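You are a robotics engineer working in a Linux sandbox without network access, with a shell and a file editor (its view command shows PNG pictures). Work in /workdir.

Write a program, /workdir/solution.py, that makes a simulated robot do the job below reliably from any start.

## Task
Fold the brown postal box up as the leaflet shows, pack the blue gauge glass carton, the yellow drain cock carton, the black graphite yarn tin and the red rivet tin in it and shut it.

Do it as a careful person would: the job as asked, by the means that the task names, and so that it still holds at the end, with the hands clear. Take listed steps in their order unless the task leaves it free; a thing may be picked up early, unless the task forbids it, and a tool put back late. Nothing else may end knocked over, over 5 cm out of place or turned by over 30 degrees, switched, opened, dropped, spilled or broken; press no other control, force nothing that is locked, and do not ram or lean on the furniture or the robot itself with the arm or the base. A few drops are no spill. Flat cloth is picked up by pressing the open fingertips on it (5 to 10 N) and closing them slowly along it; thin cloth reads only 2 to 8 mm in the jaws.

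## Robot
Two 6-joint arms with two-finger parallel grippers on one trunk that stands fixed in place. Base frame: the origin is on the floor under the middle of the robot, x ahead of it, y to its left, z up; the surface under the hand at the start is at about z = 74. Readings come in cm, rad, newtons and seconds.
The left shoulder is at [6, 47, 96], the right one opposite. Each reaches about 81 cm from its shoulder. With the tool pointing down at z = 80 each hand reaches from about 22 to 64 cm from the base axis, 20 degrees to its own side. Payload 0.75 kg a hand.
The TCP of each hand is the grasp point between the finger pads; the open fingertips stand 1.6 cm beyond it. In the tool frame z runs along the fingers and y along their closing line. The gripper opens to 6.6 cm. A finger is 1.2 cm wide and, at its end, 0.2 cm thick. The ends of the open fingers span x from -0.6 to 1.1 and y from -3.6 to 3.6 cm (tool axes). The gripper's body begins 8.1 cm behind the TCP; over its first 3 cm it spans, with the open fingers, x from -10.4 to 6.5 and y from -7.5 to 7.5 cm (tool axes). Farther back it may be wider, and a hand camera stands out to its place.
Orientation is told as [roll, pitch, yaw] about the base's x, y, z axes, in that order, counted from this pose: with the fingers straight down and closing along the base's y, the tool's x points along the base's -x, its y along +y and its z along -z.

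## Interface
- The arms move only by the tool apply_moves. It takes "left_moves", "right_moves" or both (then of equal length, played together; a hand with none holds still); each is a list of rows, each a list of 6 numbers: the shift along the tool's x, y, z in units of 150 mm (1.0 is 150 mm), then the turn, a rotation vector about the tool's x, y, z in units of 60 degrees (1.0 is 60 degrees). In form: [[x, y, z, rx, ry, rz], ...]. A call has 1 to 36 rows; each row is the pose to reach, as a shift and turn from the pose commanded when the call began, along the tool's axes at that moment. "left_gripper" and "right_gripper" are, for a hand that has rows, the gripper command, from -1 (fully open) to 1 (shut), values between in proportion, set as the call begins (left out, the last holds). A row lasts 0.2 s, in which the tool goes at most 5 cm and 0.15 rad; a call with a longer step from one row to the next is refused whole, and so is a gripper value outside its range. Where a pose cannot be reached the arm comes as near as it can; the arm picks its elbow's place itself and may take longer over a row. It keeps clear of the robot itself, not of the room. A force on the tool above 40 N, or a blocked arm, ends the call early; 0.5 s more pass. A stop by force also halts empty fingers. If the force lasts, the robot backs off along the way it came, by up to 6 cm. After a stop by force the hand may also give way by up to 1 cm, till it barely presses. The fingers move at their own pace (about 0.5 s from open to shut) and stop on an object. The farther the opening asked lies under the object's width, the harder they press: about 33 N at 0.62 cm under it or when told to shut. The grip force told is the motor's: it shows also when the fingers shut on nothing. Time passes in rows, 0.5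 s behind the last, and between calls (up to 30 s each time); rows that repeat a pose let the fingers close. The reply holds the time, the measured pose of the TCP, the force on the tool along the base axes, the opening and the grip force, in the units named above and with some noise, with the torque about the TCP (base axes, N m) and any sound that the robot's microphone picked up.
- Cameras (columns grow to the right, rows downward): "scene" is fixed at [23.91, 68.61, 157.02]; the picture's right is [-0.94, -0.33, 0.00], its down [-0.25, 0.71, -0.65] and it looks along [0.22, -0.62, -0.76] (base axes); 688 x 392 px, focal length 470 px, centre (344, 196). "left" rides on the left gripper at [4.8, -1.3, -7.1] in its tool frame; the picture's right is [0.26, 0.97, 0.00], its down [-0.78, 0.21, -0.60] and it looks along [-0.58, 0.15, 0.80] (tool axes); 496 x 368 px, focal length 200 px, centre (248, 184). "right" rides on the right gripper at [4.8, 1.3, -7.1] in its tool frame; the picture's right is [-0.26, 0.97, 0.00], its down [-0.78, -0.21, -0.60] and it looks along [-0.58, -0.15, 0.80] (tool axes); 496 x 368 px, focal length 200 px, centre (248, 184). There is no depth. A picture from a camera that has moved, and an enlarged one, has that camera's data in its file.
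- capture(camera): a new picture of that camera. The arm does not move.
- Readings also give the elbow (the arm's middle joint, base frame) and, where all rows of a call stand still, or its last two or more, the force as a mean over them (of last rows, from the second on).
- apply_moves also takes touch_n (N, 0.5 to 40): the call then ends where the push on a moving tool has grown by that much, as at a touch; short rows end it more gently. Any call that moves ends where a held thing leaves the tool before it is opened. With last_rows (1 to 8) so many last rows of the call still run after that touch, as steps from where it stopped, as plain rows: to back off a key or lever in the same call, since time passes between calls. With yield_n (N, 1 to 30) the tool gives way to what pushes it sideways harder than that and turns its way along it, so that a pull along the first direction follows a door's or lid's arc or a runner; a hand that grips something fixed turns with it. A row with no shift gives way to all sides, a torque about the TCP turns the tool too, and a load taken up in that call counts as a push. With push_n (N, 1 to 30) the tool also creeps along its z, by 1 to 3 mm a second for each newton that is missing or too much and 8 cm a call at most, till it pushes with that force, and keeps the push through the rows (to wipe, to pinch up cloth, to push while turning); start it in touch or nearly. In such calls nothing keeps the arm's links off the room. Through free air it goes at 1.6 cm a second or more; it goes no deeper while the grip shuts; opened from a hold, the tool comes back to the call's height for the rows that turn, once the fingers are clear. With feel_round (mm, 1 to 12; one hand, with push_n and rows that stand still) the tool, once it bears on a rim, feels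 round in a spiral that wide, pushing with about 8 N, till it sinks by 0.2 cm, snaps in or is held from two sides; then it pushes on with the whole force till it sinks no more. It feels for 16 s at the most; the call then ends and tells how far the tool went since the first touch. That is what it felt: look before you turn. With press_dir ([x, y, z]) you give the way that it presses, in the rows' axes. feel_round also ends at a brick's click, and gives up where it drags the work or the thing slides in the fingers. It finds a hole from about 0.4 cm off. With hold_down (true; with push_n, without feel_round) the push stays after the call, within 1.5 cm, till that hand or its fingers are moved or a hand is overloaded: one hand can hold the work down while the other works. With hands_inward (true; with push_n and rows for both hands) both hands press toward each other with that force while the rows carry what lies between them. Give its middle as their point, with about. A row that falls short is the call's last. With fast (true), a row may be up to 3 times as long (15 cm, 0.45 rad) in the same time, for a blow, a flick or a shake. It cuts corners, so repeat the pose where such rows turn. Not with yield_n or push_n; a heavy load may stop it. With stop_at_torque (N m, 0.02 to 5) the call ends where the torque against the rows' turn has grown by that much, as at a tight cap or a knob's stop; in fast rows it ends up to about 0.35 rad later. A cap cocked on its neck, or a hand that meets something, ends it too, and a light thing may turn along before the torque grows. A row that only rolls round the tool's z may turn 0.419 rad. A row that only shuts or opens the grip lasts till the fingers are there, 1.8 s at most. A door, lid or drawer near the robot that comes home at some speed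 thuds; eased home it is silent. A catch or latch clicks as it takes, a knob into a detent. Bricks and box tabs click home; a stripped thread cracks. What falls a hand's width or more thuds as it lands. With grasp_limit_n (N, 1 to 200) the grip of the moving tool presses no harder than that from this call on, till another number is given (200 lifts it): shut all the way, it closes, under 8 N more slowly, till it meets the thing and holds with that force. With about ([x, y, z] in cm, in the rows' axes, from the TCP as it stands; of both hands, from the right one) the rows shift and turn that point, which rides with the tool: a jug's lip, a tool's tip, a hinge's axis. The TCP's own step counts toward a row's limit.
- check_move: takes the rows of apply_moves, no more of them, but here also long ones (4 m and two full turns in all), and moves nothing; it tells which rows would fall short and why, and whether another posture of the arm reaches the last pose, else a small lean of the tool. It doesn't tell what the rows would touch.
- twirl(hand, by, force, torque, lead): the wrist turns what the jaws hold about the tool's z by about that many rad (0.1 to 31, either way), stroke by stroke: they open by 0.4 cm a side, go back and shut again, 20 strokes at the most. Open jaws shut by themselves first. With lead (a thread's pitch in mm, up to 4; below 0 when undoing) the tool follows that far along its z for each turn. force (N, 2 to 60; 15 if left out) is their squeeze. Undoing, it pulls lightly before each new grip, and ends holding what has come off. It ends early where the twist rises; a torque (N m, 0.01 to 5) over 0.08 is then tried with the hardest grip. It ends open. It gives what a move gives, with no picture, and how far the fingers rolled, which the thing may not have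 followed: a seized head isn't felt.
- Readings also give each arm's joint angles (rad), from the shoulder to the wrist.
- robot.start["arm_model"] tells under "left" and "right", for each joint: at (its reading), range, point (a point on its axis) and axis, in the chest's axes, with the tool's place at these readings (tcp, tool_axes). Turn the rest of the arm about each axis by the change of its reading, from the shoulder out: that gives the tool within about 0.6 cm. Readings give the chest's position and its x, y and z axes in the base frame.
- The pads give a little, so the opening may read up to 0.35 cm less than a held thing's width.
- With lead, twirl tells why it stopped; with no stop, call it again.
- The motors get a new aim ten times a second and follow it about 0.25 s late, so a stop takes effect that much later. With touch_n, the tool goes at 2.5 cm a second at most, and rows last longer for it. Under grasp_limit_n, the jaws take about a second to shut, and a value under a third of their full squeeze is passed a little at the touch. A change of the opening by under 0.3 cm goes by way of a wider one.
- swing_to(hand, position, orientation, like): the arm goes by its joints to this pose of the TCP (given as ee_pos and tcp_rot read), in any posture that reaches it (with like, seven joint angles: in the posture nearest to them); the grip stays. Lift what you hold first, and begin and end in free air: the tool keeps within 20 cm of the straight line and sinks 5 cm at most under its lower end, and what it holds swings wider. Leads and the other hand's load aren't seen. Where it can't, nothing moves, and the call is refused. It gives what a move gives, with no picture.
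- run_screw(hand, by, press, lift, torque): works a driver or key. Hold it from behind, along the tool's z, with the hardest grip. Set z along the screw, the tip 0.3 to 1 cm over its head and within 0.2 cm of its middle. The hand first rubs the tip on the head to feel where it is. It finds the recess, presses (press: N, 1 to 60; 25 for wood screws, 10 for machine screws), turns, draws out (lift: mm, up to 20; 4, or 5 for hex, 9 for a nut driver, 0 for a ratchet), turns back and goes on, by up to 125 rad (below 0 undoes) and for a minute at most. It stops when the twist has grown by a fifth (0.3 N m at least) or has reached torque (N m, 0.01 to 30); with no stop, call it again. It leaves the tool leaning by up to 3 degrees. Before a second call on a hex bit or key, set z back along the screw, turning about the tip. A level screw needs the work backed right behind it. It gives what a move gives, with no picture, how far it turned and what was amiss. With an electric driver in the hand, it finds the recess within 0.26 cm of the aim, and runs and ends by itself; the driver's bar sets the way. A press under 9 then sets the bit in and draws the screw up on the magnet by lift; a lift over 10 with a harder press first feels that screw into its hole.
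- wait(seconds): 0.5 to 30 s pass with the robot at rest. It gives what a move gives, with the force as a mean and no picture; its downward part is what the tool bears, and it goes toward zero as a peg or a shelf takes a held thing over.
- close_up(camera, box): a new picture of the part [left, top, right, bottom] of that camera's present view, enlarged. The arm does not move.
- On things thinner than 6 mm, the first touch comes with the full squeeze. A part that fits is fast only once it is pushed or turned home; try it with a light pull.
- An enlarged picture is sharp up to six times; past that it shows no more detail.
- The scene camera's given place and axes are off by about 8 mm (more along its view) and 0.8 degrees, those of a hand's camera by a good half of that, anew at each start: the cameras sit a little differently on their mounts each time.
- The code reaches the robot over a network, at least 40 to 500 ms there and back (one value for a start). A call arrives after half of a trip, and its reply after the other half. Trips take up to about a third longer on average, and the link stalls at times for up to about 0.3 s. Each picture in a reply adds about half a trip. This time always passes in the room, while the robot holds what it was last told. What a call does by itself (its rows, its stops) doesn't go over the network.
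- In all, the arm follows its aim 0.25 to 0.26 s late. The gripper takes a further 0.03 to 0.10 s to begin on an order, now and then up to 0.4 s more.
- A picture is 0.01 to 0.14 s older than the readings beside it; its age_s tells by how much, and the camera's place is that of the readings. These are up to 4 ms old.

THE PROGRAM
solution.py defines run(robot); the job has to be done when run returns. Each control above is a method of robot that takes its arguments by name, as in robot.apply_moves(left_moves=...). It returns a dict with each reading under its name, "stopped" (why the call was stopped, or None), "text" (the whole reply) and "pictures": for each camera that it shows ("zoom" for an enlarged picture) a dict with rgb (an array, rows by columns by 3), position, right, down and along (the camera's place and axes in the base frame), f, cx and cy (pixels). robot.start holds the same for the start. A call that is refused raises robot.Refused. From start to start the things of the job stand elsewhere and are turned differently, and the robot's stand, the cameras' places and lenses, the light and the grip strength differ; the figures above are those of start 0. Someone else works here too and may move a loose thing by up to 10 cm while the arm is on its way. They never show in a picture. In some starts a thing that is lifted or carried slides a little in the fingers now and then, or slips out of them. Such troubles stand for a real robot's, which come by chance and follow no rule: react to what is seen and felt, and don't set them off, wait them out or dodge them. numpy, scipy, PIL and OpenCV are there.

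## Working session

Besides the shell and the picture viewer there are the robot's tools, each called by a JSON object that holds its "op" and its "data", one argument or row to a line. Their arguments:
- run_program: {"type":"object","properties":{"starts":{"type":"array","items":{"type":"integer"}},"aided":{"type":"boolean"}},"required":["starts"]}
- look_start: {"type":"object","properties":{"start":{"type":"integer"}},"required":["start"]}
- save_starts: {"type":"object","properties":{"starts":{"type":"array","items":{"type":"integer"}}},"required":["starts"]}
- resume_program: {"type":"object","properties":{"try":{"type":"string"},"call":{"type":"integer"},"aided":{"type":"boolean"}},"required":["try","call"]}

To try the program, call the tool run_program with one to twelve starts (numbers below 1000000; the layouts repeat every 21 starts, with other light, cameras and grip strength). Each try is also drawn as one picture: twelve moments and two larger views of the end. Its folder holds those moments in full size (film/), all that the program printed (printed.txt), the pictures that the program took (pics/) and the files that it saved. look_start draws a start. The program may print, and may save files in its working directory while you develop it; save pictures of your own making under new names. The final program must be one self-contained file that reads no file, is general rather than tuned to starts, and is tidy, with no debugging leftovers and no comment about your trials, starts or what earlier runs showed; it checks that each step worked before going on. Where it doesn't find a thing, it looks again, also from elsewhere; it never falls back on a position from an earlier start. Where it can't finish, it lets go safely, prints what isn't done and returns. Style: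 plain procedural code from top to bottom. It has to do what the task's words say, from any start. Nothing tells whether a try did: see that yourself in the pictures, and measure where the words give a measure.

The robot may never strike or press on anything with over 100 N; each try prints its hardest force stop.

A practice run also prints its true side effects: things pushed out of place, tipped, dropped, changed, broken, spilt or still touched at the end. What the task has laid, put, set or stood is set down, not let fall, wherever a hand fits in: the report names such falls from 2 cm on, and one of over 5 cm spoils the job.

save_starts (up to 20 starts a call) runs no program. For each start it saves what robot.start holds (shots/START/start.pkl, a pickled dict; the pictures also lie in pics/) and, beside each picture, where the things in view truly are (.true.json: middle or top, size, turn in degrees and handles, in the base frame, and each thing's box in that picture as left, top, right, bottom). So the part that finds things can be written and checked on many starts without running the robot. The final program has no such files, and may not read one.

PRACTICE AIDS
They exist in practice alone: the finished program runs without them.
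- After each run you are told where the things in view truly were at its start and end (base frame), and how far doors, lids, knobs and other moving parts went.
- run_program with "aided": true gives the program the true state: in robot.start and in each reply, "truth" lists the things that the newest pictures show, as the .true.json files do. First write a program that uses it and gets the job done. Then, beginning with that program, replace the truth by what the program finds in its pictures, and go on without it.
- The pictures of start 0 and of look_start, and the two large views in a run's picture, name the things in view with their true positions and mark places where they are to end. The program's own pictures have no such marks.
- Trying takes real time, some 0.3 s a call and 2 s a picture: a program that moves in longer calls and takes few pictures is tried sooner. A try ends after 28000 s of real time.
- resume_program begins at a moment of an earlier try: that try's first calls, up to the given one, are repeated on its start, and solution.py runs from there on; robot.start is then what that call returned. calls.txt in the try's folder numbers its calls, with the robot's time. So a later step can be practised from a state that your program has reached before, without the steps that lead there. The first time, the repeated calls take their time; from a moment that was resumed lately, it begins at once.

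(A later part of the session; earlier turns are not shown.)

View /tmp/m.png

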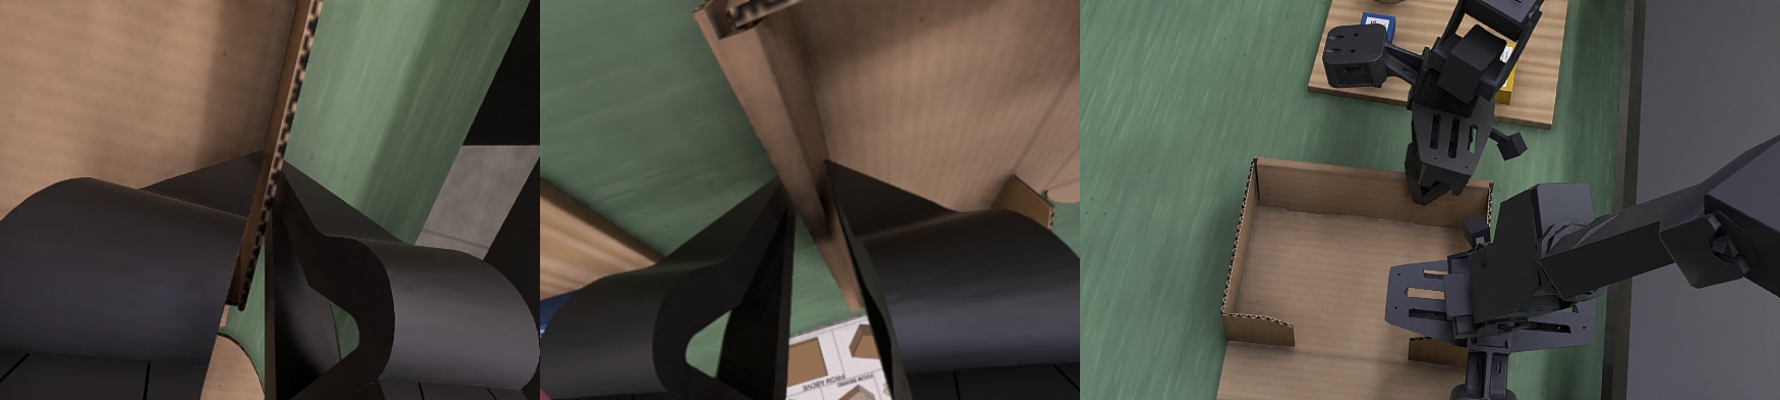

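```bash
cd /workdir; cat dev/v3/e.py; grep -n "^def " dev/v3/b_arms.py dev/v3/d_steps.py | head -100; wc -l dev/v3/*.py
```

```text
RESUME='/workdir/runs/132_start55'
def body(robot):
    log(state['errors']['left'],state['errors']['right'],state['trim'])
    snap('left',name='c_left'); snap('right',name='c_right'); scene_zoom(at(-3,8),16,'c_scene')
    status('now',HANDS); log(joints('right'), joints('left'), measured('right')[1], state['right'][1])
dev/v3/b_arms.py:8:def chain(hand, angles):
dev/v3/b_arms.py:20:def arm_error(hand, angles, errors):
dev/v3/b_arms.py:28:def joints_for(hand, pose, angles):
dev/v3/b_arms.py:42:def between(start, end, count):
dev/v3/b_arms.py:49:def along(poses, step, angle):
dev/v3/b_arms.py:59:def posture_for(hand, poses):
dev/v3/b_arms.py:77:def as_read(hand, pose, angles):
dev/v3/b_arms.py:83:def joints(hand):
dev/v3/b_arms.py:87:def measured(hand):
dev/v3/b_arms.py:95:def fingertip(hand, y=0.0):
dev/v3/b_arms.py:100:def opening(hand):
dev/v3/b_arms.py:104:def note(reply):
dev/v3/b_arms.py:112:def command_for(hand, pose, angles, drift):
dev/v3/b_arms.py:122:def take_up(hand):
dev/v3/b_arms.py:129:def aims_along(hand, path):
dev/v3/b_arms.py:140:def play(paths, **options):
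dev/v3/b_arms.py:160:def move(hand, poses, step=3.5, width=None, hold=0, angle=0.115, other=None, **options):
dev/v3/b_arms.py:171:def swing(hand, pose, then=()):
dev/v3/b_arms.py:184:def push(hand, way, force, rows, path=None, **options):
dev/v3/b_arms.py:190:def bear_down(hand, force, rows, **options):
dev/v3/b_arms.py:197:def trim(hand):
dev/v3/b_arms.py:202:def lean_for(hand, tip, way, least=0.0, reach=56.5):
dev/v3/b_arms.py:211:def go(hand, poses, **options):
dev/v3/b_arms.py:218:def shove(hand, pose, **options):
dev/v3/b_arms.py:225:def settle(hand):
dev/v3/b_arms.py:233:def let_go(hand, rise):
dev/v3/b_arms.py:239:def release(hand, width, back=7.0):
dev/v3/b_arms.py:247:def park(hand):
dev/v3/b_arms.py:256:def clear_hands():
dev/v3/d_steps.py:5:def begin(robot):
dev/v3/d_steps.py:20:def view_from(hand, target, azimuth, lean, camera, distance):
dev/v3/d_steps.py:33:def calibrate():
dev/v3/d_steps.py:61:def box_surroundings():
dev/v3/d_steps.py:65:def locate(*flaps):
dev/v3/d_steps.py:85:def work(what, step, done, *flaps):
dev/v3/d_steps.py:103:def stands_at(place, distance=2.0, degrees=7):
dev/v3/d_steps.py:113:def hold_pose(u):
dev/v3/d_steps.py:121:def hold_down(u):
dev/v3/d_steps.py:135:def edge_pose(u, v, w, skew):
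dev/v3/d_steps.py:141:def prising_place():
dev/v3/d_steps.py:153:def slide_to_edge(u, skew):
dev/v3/d_steps.py:175:def prise_up(u, skew):
dev/v3/d_steps.py:200:def pinch_pose(box, name, angle, lift, camera, depth=2.8):
dev/v3/d_steps.py:208:def holds_card(hand):
dev/v3/d_steps.py:212:def take(hand, grasp, what, then=(), width=3.2):
dev/v3/d_steps.py:225:def raised(box, tilt, angle, lift, u=0.0, skew=0.0):
dev/v3/d_steps.py:232:def ways_to(place):
dev/v3/d_steps.py:239:def lift_left_side():
dev/v3/d_steps.py:273:def crease_right_side():
dev/v3/d_steps.py:289:def fold_side(name):
dev/v3/d_steps.py:307:def ear_pose(name, angle, side=None):
dev/v3/d_steps.py:314:def fold_ear(name, strokes):
dev/v3/d_steps.py:333:def left_hold(box, angle, lift=0.0, side='left side'):
dev/v3/d_steps.py:341:def carry_box(place, side='left side'):
dev/v3/d_steps.py:351:def slide_box(place):
dev/v3/d_steps.py:357:def tip_forward():
dev/v3/d_steps.py:370:def pusher(tip, lean, width=0.0, slant=0):
dev/v3/d_steps.py:378:def at(u, w):
dev/v3/d_steps.py:383:def raise_front_wall():
dev/v3/d_steps.py:406:def roll_inner_wall():
dev/v3/d_steps.py:422:def roll_again():
dev/v3/d_steps.py:443:def squeeze_front_wall():
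dev/v3/d_steps.py:470:def press_wall_top(u=-6.85, v=0, lean=6, slant=0):
dev/v3/d_steps.py:483:def seat_inner_wall():
dev/v3/d_steps.py:509:def fold_front_wall():
dev/v3/d_steps.py:535:def front_grasp(box):
dev/v3/d_steps.py:541:def hold_front_wall():
dev/v3/d_steps.py:550:def raise_back_wall():
dev/v3/d_steps.py:574:def wing_pose(name, angle, depth):
dev/v3/d_steps.py:583:def fold_wing(name, depth):
dev/v3/d_steps.py:601:def fold_tuck_flap():
dev/v3/d_steps.py:623:def fold_box():
  201 dev/v3/a_model.py
  270 dev/v3/b_arms.py
  346 dev/v3/c_vision.py
   28 dev/v3/col.py
  640 dev/v3/d_steps.py
    5 dev/v3/e.py
  296 dev/v3/e_pack.py
   25 dev/v3/evi.py
   19 dev/v3/off.py
    8 dev/v3/reloc.py
   16 dev/v3/show.py
  101 dev/v3/y_dev.py
 1955 total
```

```bash
cd /workdir; cat dev/v3/d_steps.py
```

```text
# ---------------------------------------------------------------- finding the box

def begin(robot):
    start = robot.start
    state['scene place'] = start['pictures']['scene']['position']
    state.update(robot=robot, chest=np.array(start['chest position'], float),
                 arms={hand: {key: np.array(value, float) for key, value in start['arm_model'][hand].items()}
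                       for hand in HANDS},
                 errors={camera: np.zeros(len(spread)) for camera, spread in ERROR_SPREAD.items()},
                 gains={camera: np.ones(3) for camera in ERROR_SPREAD})
    note(start)
    for hand in HANDS:
        take_up(hand)
    for camera in ERROR_SPREAD:
        state['gains'][camera] = colour_gains(view_of(camera, start['pictures'][camera]))


def view_from(hand, target, azimuth, lean, camera, distance):
    """Look at the target with the fingers leaning toward azimuth, or as near to that as the arm reaches."""
    toward = unit((target - SHOULDER[hand]) * [1, 1, 0])
    for share in np.arange(0, 1.01, 0.1):
        R = axes((1 - share) * leaning(level(azimuth), lean) + share * leaning(toward, 50), level(camera))
        pose = target - R @ (distance * unit([-0.35, 0, 1]) + [4.8, 0, -7.1]), R
        if posture_for(hand, [shifted(pose, 2 * toward)])[1] and pose[0][2] > BENCH + 12:
            swing(hand, pose)
            note(state['robot'].wait(seconds=0.5))
            return [look(hand)]
    return []


def calibrate():
    """Find the flat blank and look at it from many sides, to learn how far arms and cameras are off."""
    for lookout in ('scene', 'scene', 'left', 'scene'):
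        park('left')
        park('right')
        state['scene'] = first = look('scene')
        overview = [first] if lookout == 'scene' else view_from(lookout, box_point(BOX, 0, 0), 0, 0, 180, 45) or [first]
        box = refine(search_place(BOX, overview, 18, 60), overview)[0]
        views = [first]
        for way in ((-90, 48, 180, 32), (0, 35, 180, 32), (0, 35, 90, 32), (-90, 15, 90, 32),
                    (90, 30, 180, 30), (180, 15, 180, 34), (-90, 30, -110, 32), (0, 0, 180, 38)):
            views += view_from('left', box_point(box, 4, 0), *way)
        park('left')
        for way in ((90, 50, -90, 36), (90, 45, 180, 34), (60, 20, 180, 36), (90, 25, -20, 36),
                    (120, 25, -90, 36), (20, 40, -130, 34)):
            views += view_from('right', box_point(box, 2, -6), *way)
        park('right')
        views.append(look('scene'))
        if agreement(box, views[-1:])[0] > 0.8 * agreement(box, [first])[0]:
            box, counts = fit_errors(box, views)
            log('calibrated', angles(box), counts)  #DEV
            good = [view['camera'] for view, count in zip(views, counts) if count > 20]
            if min(good.count(hand) for hand in HANDS) >= 4:
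                BOX.update(box)
                return
    raise Failed('the blank was not found')


def box_surroundings():
    return np.vstack([edges_of(BOX, Z)[0] + 5 * way for way in (X, -X, Y, -Y)])


def locate(*flaps):
    """Look where the box is and how these flaps stand; if it is not where it should be, search wider."""
    camera = BOX['yaw'] + (90 if BOX['yaw'] > 45 else -90)
    views = view_from('left', box_point(BOX, 3, 0) + 4 * level(camera), 0, 0, camera, 42)
    views.append(look_closely(box_surroundings()))
    for distance, degrees in ((3.75, 10), (15, 50)):
        box = fit_box(views, flaps, distance, degrees)
        good, bad = agreement(box, views)
        dev_located(box, views, flaps, f'{good:.0f}/{bad:.0f}')  #DEV
        if good > 40 and bad < 0.4 * good:
            BOX.update(box)
            return
        park('left')
        views.append(look('scene'))
        if opening('right') > 1.5 or state['right'][0][2] > BENCH + 15:
            views += view_from('right', box_point(BOX, 0, 0), 90, 40, -90, 45)
            park('right')
    raise Failed('the box was not found')


def work(what, step, done, *flaps):
    """Do a step, and do it again till it runs through and the pictures show it done."""
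    for _ in range(4):
        dev_checkpoint(what)  #DEV
        try:
            step()
            locate(*flaps)
            if done():
                return
        except (Failed, state['robot'].Refused) as trouble:
            print(f'Trying again to {what}: {trouble}')
            log('FAILED', trouble)  #DEV
            clear_hands()
            BOX['tilt'] = 0.0
            locate(*flaps)
    raise Failed(f'could not {what}')


def stands_at(place, distance=2.0, degrees=7):
    away = np.hypot(BOX['x'] - place['x'], BOX['y'] - place['y'])
    return away < distance and abs(BOX['yaw'] - place['yaw']) < degrees


# ---------------------------------------------------------------- sides and ears

FLAT_PLACE = {'x': 37.0, 'y': 31.0, 'yaw': 0.0}


def hold_pose(u):
    """The right hand's pose with its fingertips on the flat right side, and how far it has to lean."""
    tip = box_point(BOX, u, -12.8, CARD)
    way = unit((tip - SHOULDER['right']) * [1, 1, 0])
    lean = lean_for('right', tip, way, least=30)
    return tip_pose(tip, axes(leaning(way, lean), -way)), lean


def hold_down(u):
    """The right hand presses the right side onto the bench, and goes on pressing."""
    pose = hold_pose(u)[0]
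    park('left')
    swing('right', shifted(pose, 10 * Z))
    go('right', shifted(pose, 2 * Z), step=2, width=0, hold=1)
    go('right', shifted(state['right'], pose[0] - measured('right')[0]), step=1.0, hold=1)
    bear_down('right', 20, 7, hold_down=True)
    status('hold', ['right'])  #DEV
    locate('left side')
    if np.abs(in_box(fingertip('right')) - (u, -12.8)).max() > 2.2:
        raise Failed('the right hand has missed the right side')


def edge_pose(u, v, w, skew):
    """The left hand's pose, open and lying low, with its lower fingertip at this place by the left side."""
    _, U, V = box_axes(moved(BOX, (0, 0), skew))
    return tip_pose(box_point(BOX, u, v, w), axes(leaning(-V, 61), -U), 3.3)


def prising_place():
    """Where along the sides both arms have room to work, and how far askew the left hand has to come."""
    def awkwardness(choice):
        u, skew = choice
        p, R = edge_pose(u, 16.5, 0, skew)
        cramped = max(0, 25 - np.linalg.norm(p - 20 * R[:, 2] - SHOULDER['left'])) + max(0, 28 - p[0])
        bent_back = max(0, -12 - BOX['yaw'] - skew) / 4
        return cramped + bent_back + max(0, hold_pose(u)[1] - 35) / 4 + abs(skew) / 10 + abs(u) / 20

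    return min(((u, skew) for u in range(-5, 6) for skew in range(-30, 31, 5)), key=awkwardness)


def slide_to_edge(u, skew):
    """A fingertip of the left hand feels for the bench and glides just over it up to the blank's left edge.
    Pressed on the bench it would stick."""
    V, start = box_axes(BOX)[2], edge_pose(u, 17.0, 0.3, skew)
    swing('left', shifted(start, 8 * Z))
    go('left', shifted(start, 0.5 * Z), step=1.5, hold=1, width=6.6)
    for _ in range(3):
        move('left', shifted(start, -0.9 * Z), step=0.1, touch_n=3)
        height = fingertip('left', 3.3)[2]
        log(f"  touch {height - BENCH:.2f}")  #DEV
        if height < BENCH + 0.5:
            break
    s = ''  #DEV
    for v in steps(in_box(fingertip('left', 3.3))[1], 14.4, 0.4):
        tip, aim = fingertip('left', 3.3), state['left'][0] + state['left'][1] @ [0.25, 3.3, 1.6]
        sticking = in_box(tip)[1] > max(15.4, in_box(aim)[1] + 0.5)
        rise = 0.15 if sticking else np.clip(height + 0.02 - tip[2], -0.25, 0.1)
        s += f' {in_box(tip)[1]:.2f}/{tip[2] - height:.2f}{"!" * int(sticking)}'  #DEV
        move('left', shifted(state['left'], rise * Z + (v - in_box(aim)[1]) * V), step=0.25)
    log('  glide' + s)  #DEV


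def prise_up(u, skew):
    """With the right side held down, a fingertip pushes against the blank's left edge, lifts it by friction
    and buckles the left side, so that its edge stays off the bench."""
    _, U, V = box_axes(BOX)
    slide_to_edge(u, skew)
    push('left', -V, 7, 3)
    edge = fingertip('left', 3.3)
    status(f"poke v={in_box(edge)[1]:.2f} z={edge[2] - BENCH:.2f}", ['left'])  #DEV
    hinge, shift, aim = edge - 25.1 * V, measured('left')[0] - state['left'][0], state['aim']['left']
    touching = state['left'] = shifted(state['left'], shift)
    aim['command'] = shifted(aim['command'], shift)

    def lifted(angle, inward):
        tip = hinge + (25.1 - inward) * (cos(angle) * V + sin(angle) * Z)
        return shifted(swung(touching, edge, U, -min(angle, 10)), tip - edge)

    move('left', [lifted(angle, max(angle / 20, 0.31 * angle - 2.35)) for angle in range(1, 19)], hold=1)
    for inward in (4.0, 4.8, 5.6, 6.4):
        if np.linalg.norm(fingertip('left', 3.3) - hinge) > 24.0:
            move('left', lifted(18, inward), step=0.3, hold=1)
            status('more', ['left'])  #DEV
    status(f"lifted {np.linalg.norm(fingertip('left', 3.3) - hinge):.1f}", ['left'])  #DEV
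    move('left', [lifted(14, 0.5), lifted(9, -1.5), lifted(8, -3), lifted(14, -8)], step=2)


def pinch_pose(box, name, angle, lift, camera, depth=2.8):
    """The hand's pose with a flap between the jaws at this angle, the fingertips depth cm from its crease
    and the crease lift cm above its place."""
    point, out, normal, axis = crease(box, name)
    way = cos(angle) * out + sin(angle) * normal
    return tip_pose(point + lift * Z + depth * way, axes(-way, axis * np.sign(axis @ camera)))


def holds_card(hand):
    return 0.1 < opening(hand) < 1.3


def take(hand, grasp, what, then=(), width=3.2):
    """Come along the fingers to the grasp and pinch the card there."""
    near, far = (shifted(grasp, -distance * grasp[1][:, 2]) for distance in (4, 9))
    if not posture_for(hand, [far])[1]:
        far = shifted(near, 5 * Z + 2 * unit(SHOULDER[hand] - near[0]))
    swing(hand, far, [grasp, *then])
    go(hand, [near, grasp], step=1.3, width=width, hold=1)
    go(hand, grasp, width=0, hold=3)
    if not holds_card(hand):
        status('not taken', [hand])  #DEV
        raise Failed(f'the {what} is not in the jaws')


def raised(box, tilt, angle, lift, u=0.0, skew=0.0):
    """The left hand's pose at the left side when the floor is tilted about its right crease."""
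    _, U, V = box_axes(box)
    p, R = pinch_pose(moved(box, 20.3 * (cos(tilt) - 1) * V + u * U), 'left side', angle, 20.3 * sin(tilt) + lift, -U)
    return swung((p, R), p + R[:, 2], R[:, 1], -skew)


def ways_to(place):
    """The box at even steps on its way to this place."""
    count = int(abs(place['yaw'] - BOX['yaw']) / 15) + 2
    stations = np.linspace([BOX[key] for key in place], list(place.values()), count)
    return [with_values(BOX, place, values) for values in stations]


def lift_left_side():
    """Prise the left side up, slip a finger under it, and draw the blank by it to where there is room."""
    u, skew = prising_place()
    log('  prising', u, skew)  #DEV
    if BOX['left side'] < 30:
        hold_down(u)
        for _ in range(3):
            if BOX['left side'] < 6:
                prise_up(u, skew)
                locate('left side')
        if BOX['left side'] < 6:
            raise Failed('the left side has not come up')
        slide_to_edge(u, skew)
        V = box_axes(BOX)[2]
        path = [shifted(state['left'], up * Z - inward * V) for inward, up in ((0.8, 0.1), (1.8, 1.3), (2.5, 2.1))]
        go('left', path, step=0.6, hold=1)
        go('left', raised(BOX, 11, 29, 0.3, u, skew), step=0.5, hold=3, width=0)
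        status('pinched', ['left'])  #DEV
        if not holds_card('left'):
            raise Failed('the left side is not in the jaws')
        let_go('right', 12)
        park('right')
    else:
        take('left', raised(BOX, 0, BOX['left side'], 0.3, u, skew), 'left side', width=4.0)
    boxes = ways_to(FLAT_PLACE)
    skews = np.linspace(skew, min(skew, 0), len(boxes))
    path = [raised(box, 0, 85, 0.4, u, skew) for box, skew in zip(boxes, skews)]
    BOX.update(FLAT_PLACE, **{'left side': 50.0})
    go('left', path + [raised(BOX, 0, 100, 0.3, u, skews[-1])], step=1.5, angle=0.09, hold=1)
    status('carried', ['left'])  #DEV
    go('left', raised(BOX, 0, 62, 0.3, u, skews[-1]), hold=1)
    release('left', 4.5)


def crease_right_side():
    """While the right hand holds the right side flat, the left one raises the blank by the other side."""
    hold_down(-5)
    bear_down('right', 12, 3, hold_down=True)
    start = BOX['left side']
    take('left', raised(BOX, 0, start, 0.3), 'left side', width=4.0)
    BOX['right side'] = 26.0
    path = [raised(BOX, tilt, max(start, tilt + 10), -0.2) for tilt in (12, 25, 35, 45, 55, 65, 72)]
    go('left', path, step=2, hold=1)
    status('raised', HANDS)  #DEV
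    go('left', [raised(BOX, tilt, 80, 0) for tilt in (55, 40, 25)], step=2.5)
    let_go('right', 16)
    park('right')
    go('left', raised(BOX, 0, 80, 0.8), step=1)


def fold_side(name):
    """Pinch a side, fold it over as far as the gripper's body allows, and let it spring back."""
    def pinch(angle):
        return shifted(pinch_pose(BOX, name, angle, 0.2, -X), -4 * box_axes(BOX)[1] * (name == 'right side'))

    if BOX['right side'] < 14:
        crease_right_side()
        name, start = 'left side', 80
    else:
        start = max(40, BOX[name])
        take('left', pinch(start), name, [pinch(90), pinch(147)], 4.0)
    BOX[name] = 75.0
    go('left', [pinch(angle) for angle in steps(start, 147, 7)], hold=3)
    status(name, ['left'])  #DEV
    go('left', [pinch(angle) for angle in steps(147, 98, 7)], hold=1)
    release('left', 4.5, 8)


def ear_pose(name, angle, side=None):
    """The hand's pose with an ear between the jaws, the fingers coming down along its crease."""
    point, flat, normal, axis = crease({**BOX, PANELS[name][0]: side} if side else BOX, name)
    up, way = axis * np.sign(axis[2]), cos(angle) * flat + sin(angle) * normal
    return tip_pose(point + 3.6 * way + 0.9 * up, axes(-up, way))


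def fold_ear(name, strokes):
    """Roll an ear about its crease. That leans outward meanwhile, so the bench keeps the box from turning along."""
    path = [ear_pose(name, angle, 72) for angle in steps(BOX[name], 160, 6.5)]
    take('left', ear_pose(name, BOX[name]), name, path)
    BOX[name] = 80.0 + 4 * strokes
    go('left', path, hold=5)
    for _ in range(strokes - 1):
        go('left', [ear_pose(name, angle, 72) for angle in np.r_[steps(160, 95, 6.5), steps(95, 160, 6.5)]], hold=5)
    status(name, ['left'])  #DEV
    go('left', [ear_pose(name, 135, 74), ear_pose(name, 112, 82)], hold=1)
    release('left', 4.5)


# ---------------------------------------------------------------- the front wall

TURNED_PLACE = {'x': 40.0, 'y': 27.0, 'yaw': 90.0}
FRONT = 'front wall', 'wall top', 'inner wall'


def left_hold(box, angle, lift=0.0, side='left side'):
    """The left hand's pose with a side between the jaws, its body slanting toward the box's back."""
    U = box_axes(box)[1]
    point, out, normal, _ = crease(box, side)
    up = cos(angle) * out + sin(angle) * normal
    return tip_pose(point + 3 * U + 1.8 * up + lift * Z, axes(-cos(22) * up - sin(22) * U, -U))


def carry_box(place, side='left side'):
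    """The left hand takes the box by a side and slides it to this place."""
    angle = BOX[side]
    path = [left_hold(box, angle + 4, 0.3, side) for box in ways_to(place)]
    take('left', left_hold(BOX, angle, 0, side), side, path)
    BOX.update(place)
    go('left', path + [left_hold(BOX, angle + 4, 0, side)], step=1.3, angle=0.07, hold=1)
    status('carried', ['left'])  #DEV


def slide_box(place):
    """Slide the box to this place: by its right side, if the left one is too close to the robot's trunk."""
    carry_box(place, 'right side' if BOX['yaw'] > 60 and BOX['x'] < 38.5 else 'left side')
    release('left', 2.5)


def tip_forward():
    """Tip the box forward by an ear: the bench bends the front wall up."""
    name, V = 'left front ear', box_axes(BOX)[2]
    grasp = shifted(ear_pose(name, 88, 86), -0.1 * Z)
    path = [swung(grasp, crease(BOX, 'front wall')[0] + 0.2 * Z, V, -angle) for angle in np.linspace(0, 46, 7)]
    take('left', shifted(ear_pose(name, BOX[name]), -0.4 * Z), name, path)
    BOX['front wall'] = 19.0
    go('left', path, step=2.5, angle=0.09, hold=2)
    status('tipped', ['left'])  #DEV
    go('left', path[-2::-1], step=2.5, hold=1)
    release('left', 2.5)


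def pusher(tip, lean, width=0.0, slant=0):
    """The right hand's pose with the back of its far fingertip at tip, leaning as little as it can."""
    _, U, V = box_axes(BOX)
    lean = lean_for('right', tip - width / 2 * U + 21.6 * sin(slant) * V, U, least=lean, reach=57.2)
    R = axes(leaning(U, lean) * cos(slant) - sin(slant) * V, V)
    return tip_pose(tip, R, np.sign(R[:, 1] @ U) * (width / 2 + 0.2))


def at(u, w):
    """The place where the right hand works on the front wall."""
    return box_point(BOX, u, 5.5, w)


def raise_front_wall():
    """A finger of the right hand lifts the front wall, and the left hand draws the box up against it."""
    carry_box({'x': 41.0, 'y': 24.0, 'yaw': 90.0})
    swing('right', pusher(at(-18.9, 10), 12), [pusher(at(-8, 4), 14)])
    go('right', pusher(at(-18.9, 4), 12), step=1.5, width=0, hold=1)
    trim('right')
    go('right', [pusher(at(u, w), 12) for u, w in ((-18.9, 1.7), (-17.7, 1.7))], step=0.6, hold=1)
    go('right', [pusher(at(u, w), 12) for u, w in ((-17.0, 2.6), (-16.0, 4.1), (-14.7, 5.8))], step=0.6, hold=1)
    status('up', HANDS)  #DEV
    go('right', pusher(at(-14.0, 6.6), 12, 5.8), width=5.8, step=1.5, hold=2)
    BOX['y'] -= 9
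    go('left', left_hold(BOX, 78), step=0.8, other=pusher(at(-9.0, 7.5), 10, 5.8), hold=1)
    status('dragged', HANDS)  #DEV
    BOX['x'] -= 3.5
    go('left', left_hold(BOX, 92), angle=0.06, other=pusher(at(-8.6, 7.8), 10, 5.8), hold=1)
    bear_down('left', 14, 5, hold_down=True)
    status('held', HANDS)  #DEV
    views = [look('left'), look_closely(box_surroundings())]
    box = refine(search_place(with_values(BOX, (*FRONT, 'left side'), (78, 8, 7, 91)), views, 3, 7.5), views)[0]
    dev_located(box, views, (), 0)  #DEV
    BOX.update({key: box[key] for key in ('x', 'y', 'yaw')})


def roll_inner_wall():
    """The far finger rolls the inner wall over the ears, and both fingers come down astride the front wall."""
    def on_inner_wall(angles, far, lean):
        return pusher(on_panel(with_values(BOX, FRONT, angles), 'inner wall', -13.14 - far, 5.5, -CARD / 2), lean, 5.8)

    trim('right')
    go('right', [on_inner_wall(angles, 3.6, 10) for angles in ((88, 15, 10), (90, 30, 20))], step=0.6, hold=1)
    status('bent', HANDS)  #DEV
    go('right', [on_inner_wall(angles, 3.5, 14) for angles in ((90, 44, 34), (90, 54, 42))], step=0.6, hold=1)
    status('over', HANDS)  #DEV
    for u, w, lean, width, slant in ((-3.6, 4.0, 12, 4.9, 0), (-4.1, 3.3, 6, 4.3, 4), (-3.9, 2.4, 0, 4.6, 12),
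                                     (-4.6, 1.2, 0, 4.0, 12)):
        shove('right', pusher(at(u, w), lean, width, slant), width=width, step=0.6, hold=1)
        status(f'down {w}', HANDS)  #DEV


def roll_again():
    """The front wall has been rolled before and has sprung back. The near finger pushes it upright
    and keeps it so, while the far one comes down on the inner wall."""
    def near_finger(u, lean, width=4.8, slant=0):
        return pusher(at(u + (width + 0.2) * cos(lean), 2.4 + (width + 0.2) * sin(lean)), lean, width, slant)

    slide_box({'x': 41.0, 'y': 19.0, 'yaw': 90.0})
    locate('front wall', 'left side', 'right side')
    carry_box({'x': 38.0, 'y': 15.3, 'yaw': 90.0})
    go('left', left_hold(BOX, 92), hold=1)
    bear_down('left', 14, 5, hold_down=True)
    swing('right', shifted(near_finger(-12.5, 45), 9 * Z), [pusher(at(-7, 1), 0, 0, 12)])
    go('right', shifted(near_finger(-12.5, 45), 2 * Z), step=1.5, width=4.8, hold=1)
    trim('right')
    go('right', [near_finger(-12.5, 45), near_finger(-7.4, 45)], step=0.6, hold=2)
    status('upright', HANDS)  #DEV
    for lean, width, slant in ((30, 4.5, 0), (17, 4.0, 5), (4, 3.6, 10)):
        shove('right', near_finger(-7.3, lean, width, slant), width=width, step=0.6, angle=0.07, hold=1)
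        status(f'down {lean}', HANDS)  #DEV


def squeeze_front_wall():
    """The jaws squeeze both walls together while the left hand tips the box, so that they press low on
    the inner wall."""
    V = box_axes(BOX)[2]

    def astride(tilt, u, w, **options):
        tip = on_panel({**BOX, 'tilt': tilt * 0.7}, 'base', u, 5.5, w)
        held = swung(left_hold(BOX, 91, 0.4), box_point(BOX, -7.8, 0), V, -tilt)
        held = swung(held, held[0], V, tilt / 2)
        shove('right', pusher(tip, 0, 0, 12), width=0, step=0.6, hold=4, other=held, **options)
        status(f'astride {u} {tilt}', HANDS)  #DEV

    for _ in range(4):
        shove('right', pusher(at(-7.0, 0.9), 0, 0, 12), width=0, hold=4)
        status('squeezed', HANDS)  #DEV
        if fingertip('right')[2] < BENCH + 2.3 and opening('right') > 1.1:
            astride(12, -7.0, 0.3, grasp_limit_n=13)
            astride(25, -7.1, 0.0)
            astride(25, -7.3, 0.3, grasp_limit_n=200)
            astride(12, -7.2, 0.8)
        if 0.7 < opening('right') <= 1.1:
            return
        shove('right', pusher(at(-5.0, 1.0), 0, 3.4, 12), width=3.4, hold=3, other=left_hold(BOX, 91))
        status('reopened', HANDS)  #DEV
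    raise Failed('the inner wall does not go down')


def press_wall_top(u=-6.85, v=0, lean=6, slant=0):
    """The left fingertips press the inner wall down into its slots."""
    _, U, V = box_axes(BOX)
    pose = tip_pose(box_point(BOX, u, v, 5.2), axes(leaning(U, -lean) * cos(slant) + sin(slant) * V, -U))
    swing('left', shifted(pose, 7 * Z + 3 * U))
    go('left', shifted(pose, 1.5 * Z), step=1.5, width=0, hold=1)
    trim('left')
    go('left', shifted(pose, 0.2 * Z), hold=1)
    bear_down('left', 21, 9)
    status('pressed', HANDS)  #DEV
    let_go('left', 12)


def seat_inner_wall():
    """The jaws drag the inner wall down till its tabs click into the floor. If they are too stiff for that,
    the jaws take a new hold and keep them over their slots, while the left hand presses on the wall."""
    U = box_axes(BOX)[1]
    for squeeze in (15, 13, 11, 9):
        push('right', unit(-Z - 0.35 * U), 13, 6, width=0, grasp_limit_n=squeeze)
        status(f"seated {fingertip('right')[2] - BENCH:.2f}", HANDS)  #DEV
        if 'click' in state['heard']:
            return
    move('right', state['right'], width=1.3, hold=3, grasp_limit_n=200)
    settle('right')
    shove('right', pusher(at(-7.3, 2.2), 0, 0, 12), step=0.6, hold=1, other=left_hold(BOX, 91))
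    move('right', state['right'], width=0, hold=4)
    push('right', unit(-Z - 0.2 * U), 8, 6, width=0, grasp_limit_n=13, hold_down=True)
    status('new hold', HANDS)  #DEV
    before = fingertip('right')
    release('left', 2.5, 12)
    BOX.update(moved(BOX, fingertip('right') - before))
    for u in (-7.2, -6.9, -7.5, -7.2):
        press_wall_top(u, -7, 13, 12)
        if 'click' in state['heard']:
            park('left')
            return
    raise Failed('the tabs do not click home')


def fold_front_wall():
    """Raise the front wall, roll the inner wall over the ears, and press it down till it clicks."""
    if BOX['inner wall'] < 30:
        raise_front_wall()
        roll_inner_wall()
    else:
        roll_again()
    BOX.update(zip(FRONT, (52.0, 51.0, 62.0)))  # as it springs back if it is let go too soon
    state['heard'] = ''
    squeeze_front_wall()
    seat_inner_wall()
    BOX.update(zip(FRONT, (90.0, 80.0, 100.0)))
    BOX.update({'left side': 89.0, 'right side': 89.0, 'left front ear': 90.0, 'right front ear': 90.0})
    move('right', state['right'], width=2.5, hold=3, grasp_limit_n=200)
    let_go('right', 10)
    if holds_card('left'):
        move('left', left_hold(BOX, 90), hold=1)
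        release('left', 2.2)
    park('right')


# ---------------------------------------------------------------- back wall, wings and tuck flap

PACKING_PLACE = {'x': 38.5, 'y': 15.5, 'yaw': 90.0}


def front_grasp(box):
    """The right hand's pose with the finished front wall between its jaws."""
    _, V, up = panel_frames(box)['base'][0].T
    return tip_pose(on_panel(box, 'base', -7.33, 4, 1.6), axes(-cos(12) * up - sin(12) * V, V))


def hold_front_wall():
    """The right hand holds the box by its front wall, tipped forward a little, as its reach demands."""
    if BOX['tilt'] == 0 or not holds_card('right'):
        tilt = max(12, lean_for('right', box_point(BOX, -7.33, 8.5, 1.6), box_axes(BOX)[1]) + 2)
        take('right', front_grasp({**BOX, 'tilt': tilt}), 'front wall', width=4.5)
        BOX.update(PACKING_PLACE, tilt=11.0)
        go('right', front_grasp({**BOX, 'tilt': 12}), step=1, hold=1)


def raise_back_wall():
    """The right hand tips the box forward, so that the left gets under the lid and pushes the back wall up."""
    hold_front_wall()
    _, U, V = box_axes(BOX)

    def behind(radius, angle, tilt, lean=60):
        tip = on_panel({**BOX, 'tilt': tilt, 'back wall': angle, 'lid': 0}, 'lid', 7.66 + radius, 3, -0.3)
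        return tip_pose(tip, axes(leaning(-U, lean), V))

    go('right', front_grasp({**BOX, 'tilt': 20}), hold=1)
    under = behind(17, -15, 20)
    swing('left', shifted(under, 11 * U + 20 * Z), [under, behind(7, 95, 12, 50)])
    go('left', [shifted(under, 11 * U + 3 * Z), shifted(under, 8 * U), under], step=3, width=0)
    BOX['back wall'] = 39.0
    go('left', [behind(17, angle, 20) for angle in (0, 15, 30, 40)], step=2.5)
    go('left', behind(13, 62, 12), step=2, other=front_grasp({**BOX, 'tilt': 12}))
    status('rising', HANDS)  #DEV
    path = [behind(radius, angle, 12, 55) for radius, angle in ((10, 74), (7.5, 86), (6.5, 100))]
    go('left', path, step=1.2, hold=2)
    status('upright', HANDS)  #DEV
    path = [behind(radius, angle, 12) for radius, angle in ((12, 70), (17, 50), (21, 35), (28, 30))]
    go('left', path + [shifted(path[-1], 10 * Z)], step=2.5)


def wing_pose(name, angle, depth):
    """The hand's pose with a wing's front end between the jaws, depth cm from its crease,
    the fingers slanting from along that."""
    point, flat, normal, _ = crease(BOX, name)
    ahead, way = panel_frames(BOX)['lid'][0][:, 0], cos(angle) * flat + sin(angle) * normal
    slant = np.interp(angle, [20, 100], [0, 25])
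    return point + 3.5 * ahead + depth * way, axes(-cos(slant) * ahead - sin(slant) * way, way)


def fold_wing(name, depth):
    """Roll a wing of the lid right over, twice, so that it stays upright."""
    def stroke(start, end):
        return [wing_pose(name, angle, depth) for angle in steps(start, end, 7)]

    hold_front_wall()
    start = BOX[name]
    take('left', wing_pose(name, start, depth), name, stroke(start, 165), 6.0)
    BOX.update({name: 86.0, 'tuck flap': -4.0})
    go('left', stroke(start, 155), hold=3)
    status(name, HANDS)  #DEV
    move('left', stroke(155, 100) + stroke(100, 165), hold=3)  # at the very end the wing may slip out
    status(name, HANDS)  #DEV
    if holds_card('left'):
        move('left', stroke(165, 92), hold=1)
    release('left', 3.5, 8)


def fold_tuck_flap():
    """Pinch the tuck flap and fold it over, lowering the lid meanwhile to keep clear of the right hand."""
    hold_front_wall()
    V, start = box_axes(BOX)[2], BOX['tuck flap']

    def pinch(angle, level_till):
        back_wall = np.interp(angle, [level_till, 122], [BOX['back wall'], 24])
        return pinch_pose({**BOX, 'back wall': back_wall, 'lid': -4}, 'tuck flap', angle, 0, V, 1.8)

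    path = [pinch(angle, 50) for angle in steps(start, 122, 7)]
    take('left', pinch_pose(BOX, 'tuck flap', start, 0, V, 1.8), 'tuck flap', path, 6.0)
    BOX['tuck flap'] = 64.0
    go('left', path, hold=3)
    status('tuck', HANDS)  #DEV
    go('left', [pinch(angle, 85) for angle in steps(122, 85, 7)], hold=1)
    release('left', 5)
    move('right', front_grasp({**BOX, 'tilt': 7}), hold=1)
    release('right', 3, 12)
    park('right')
    BOX.update({'tilt': 0.0, 'back wall': 34.0})


def fold_box():
    """The leaflet's folds in its order, each with the sign that it is done and the flaps to look at."""
    sides = 'left side', 'right side'
    work('lift the left side', lift_left_side, lambda: BOX['left side'] > 35 and stands_at(FLAT_PLACE), 'left side')
    for name in sides:
        work(f'fold the {name}', lambda: fold_side(name), lambda: BOX[name] > 66, *sides)
    for name, strokes in (('left front ear', 1), ('right front ear', 1), ('left back ear', 3), ('right back ear', 3)):
        work(f'fold the {name}', lambda: fold_ear(name, strokes), lambda: BOX[name] > 60, name, *sides)
    work('turn the box', lambda: slide_box(TURNED_PLACE), lambda: stands_at(TURNED_PLACE), *sides)
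    work('crease the front wall', tip_forward, lambda: BOX['front wall'] > 12, 'front wall', *sides)
    work('fold the front wall', fold_front_wall, lambda: BOX['front wall'] > 80, 'front wall', *sides)
    work('raise the back wall', raise_back_wall, lambda: BOX['back wall'] > 26, 'back wall')
    for name in ('left lid wing', 'right lid wing'):
        depths = iter((2.8, 3.6, 3.2, 4.0))  # too deep a grip wedges the finger against the lid
        work(f'fold the {name}', lambda: fold_wing(name, next(depths)), lambda: BOX[name] > 81,
             'back wall', name, 'tuck flap')
    work('fold the tuck flap', fold_tuck_flap, lambda: BOX['tuck flap'] > 45, 'back wall', 'tuck flap')
    work('press the front wall home', press_wall_top, lambda: BOX['front wall'] > 80, 'front wall', 'back wall')
```

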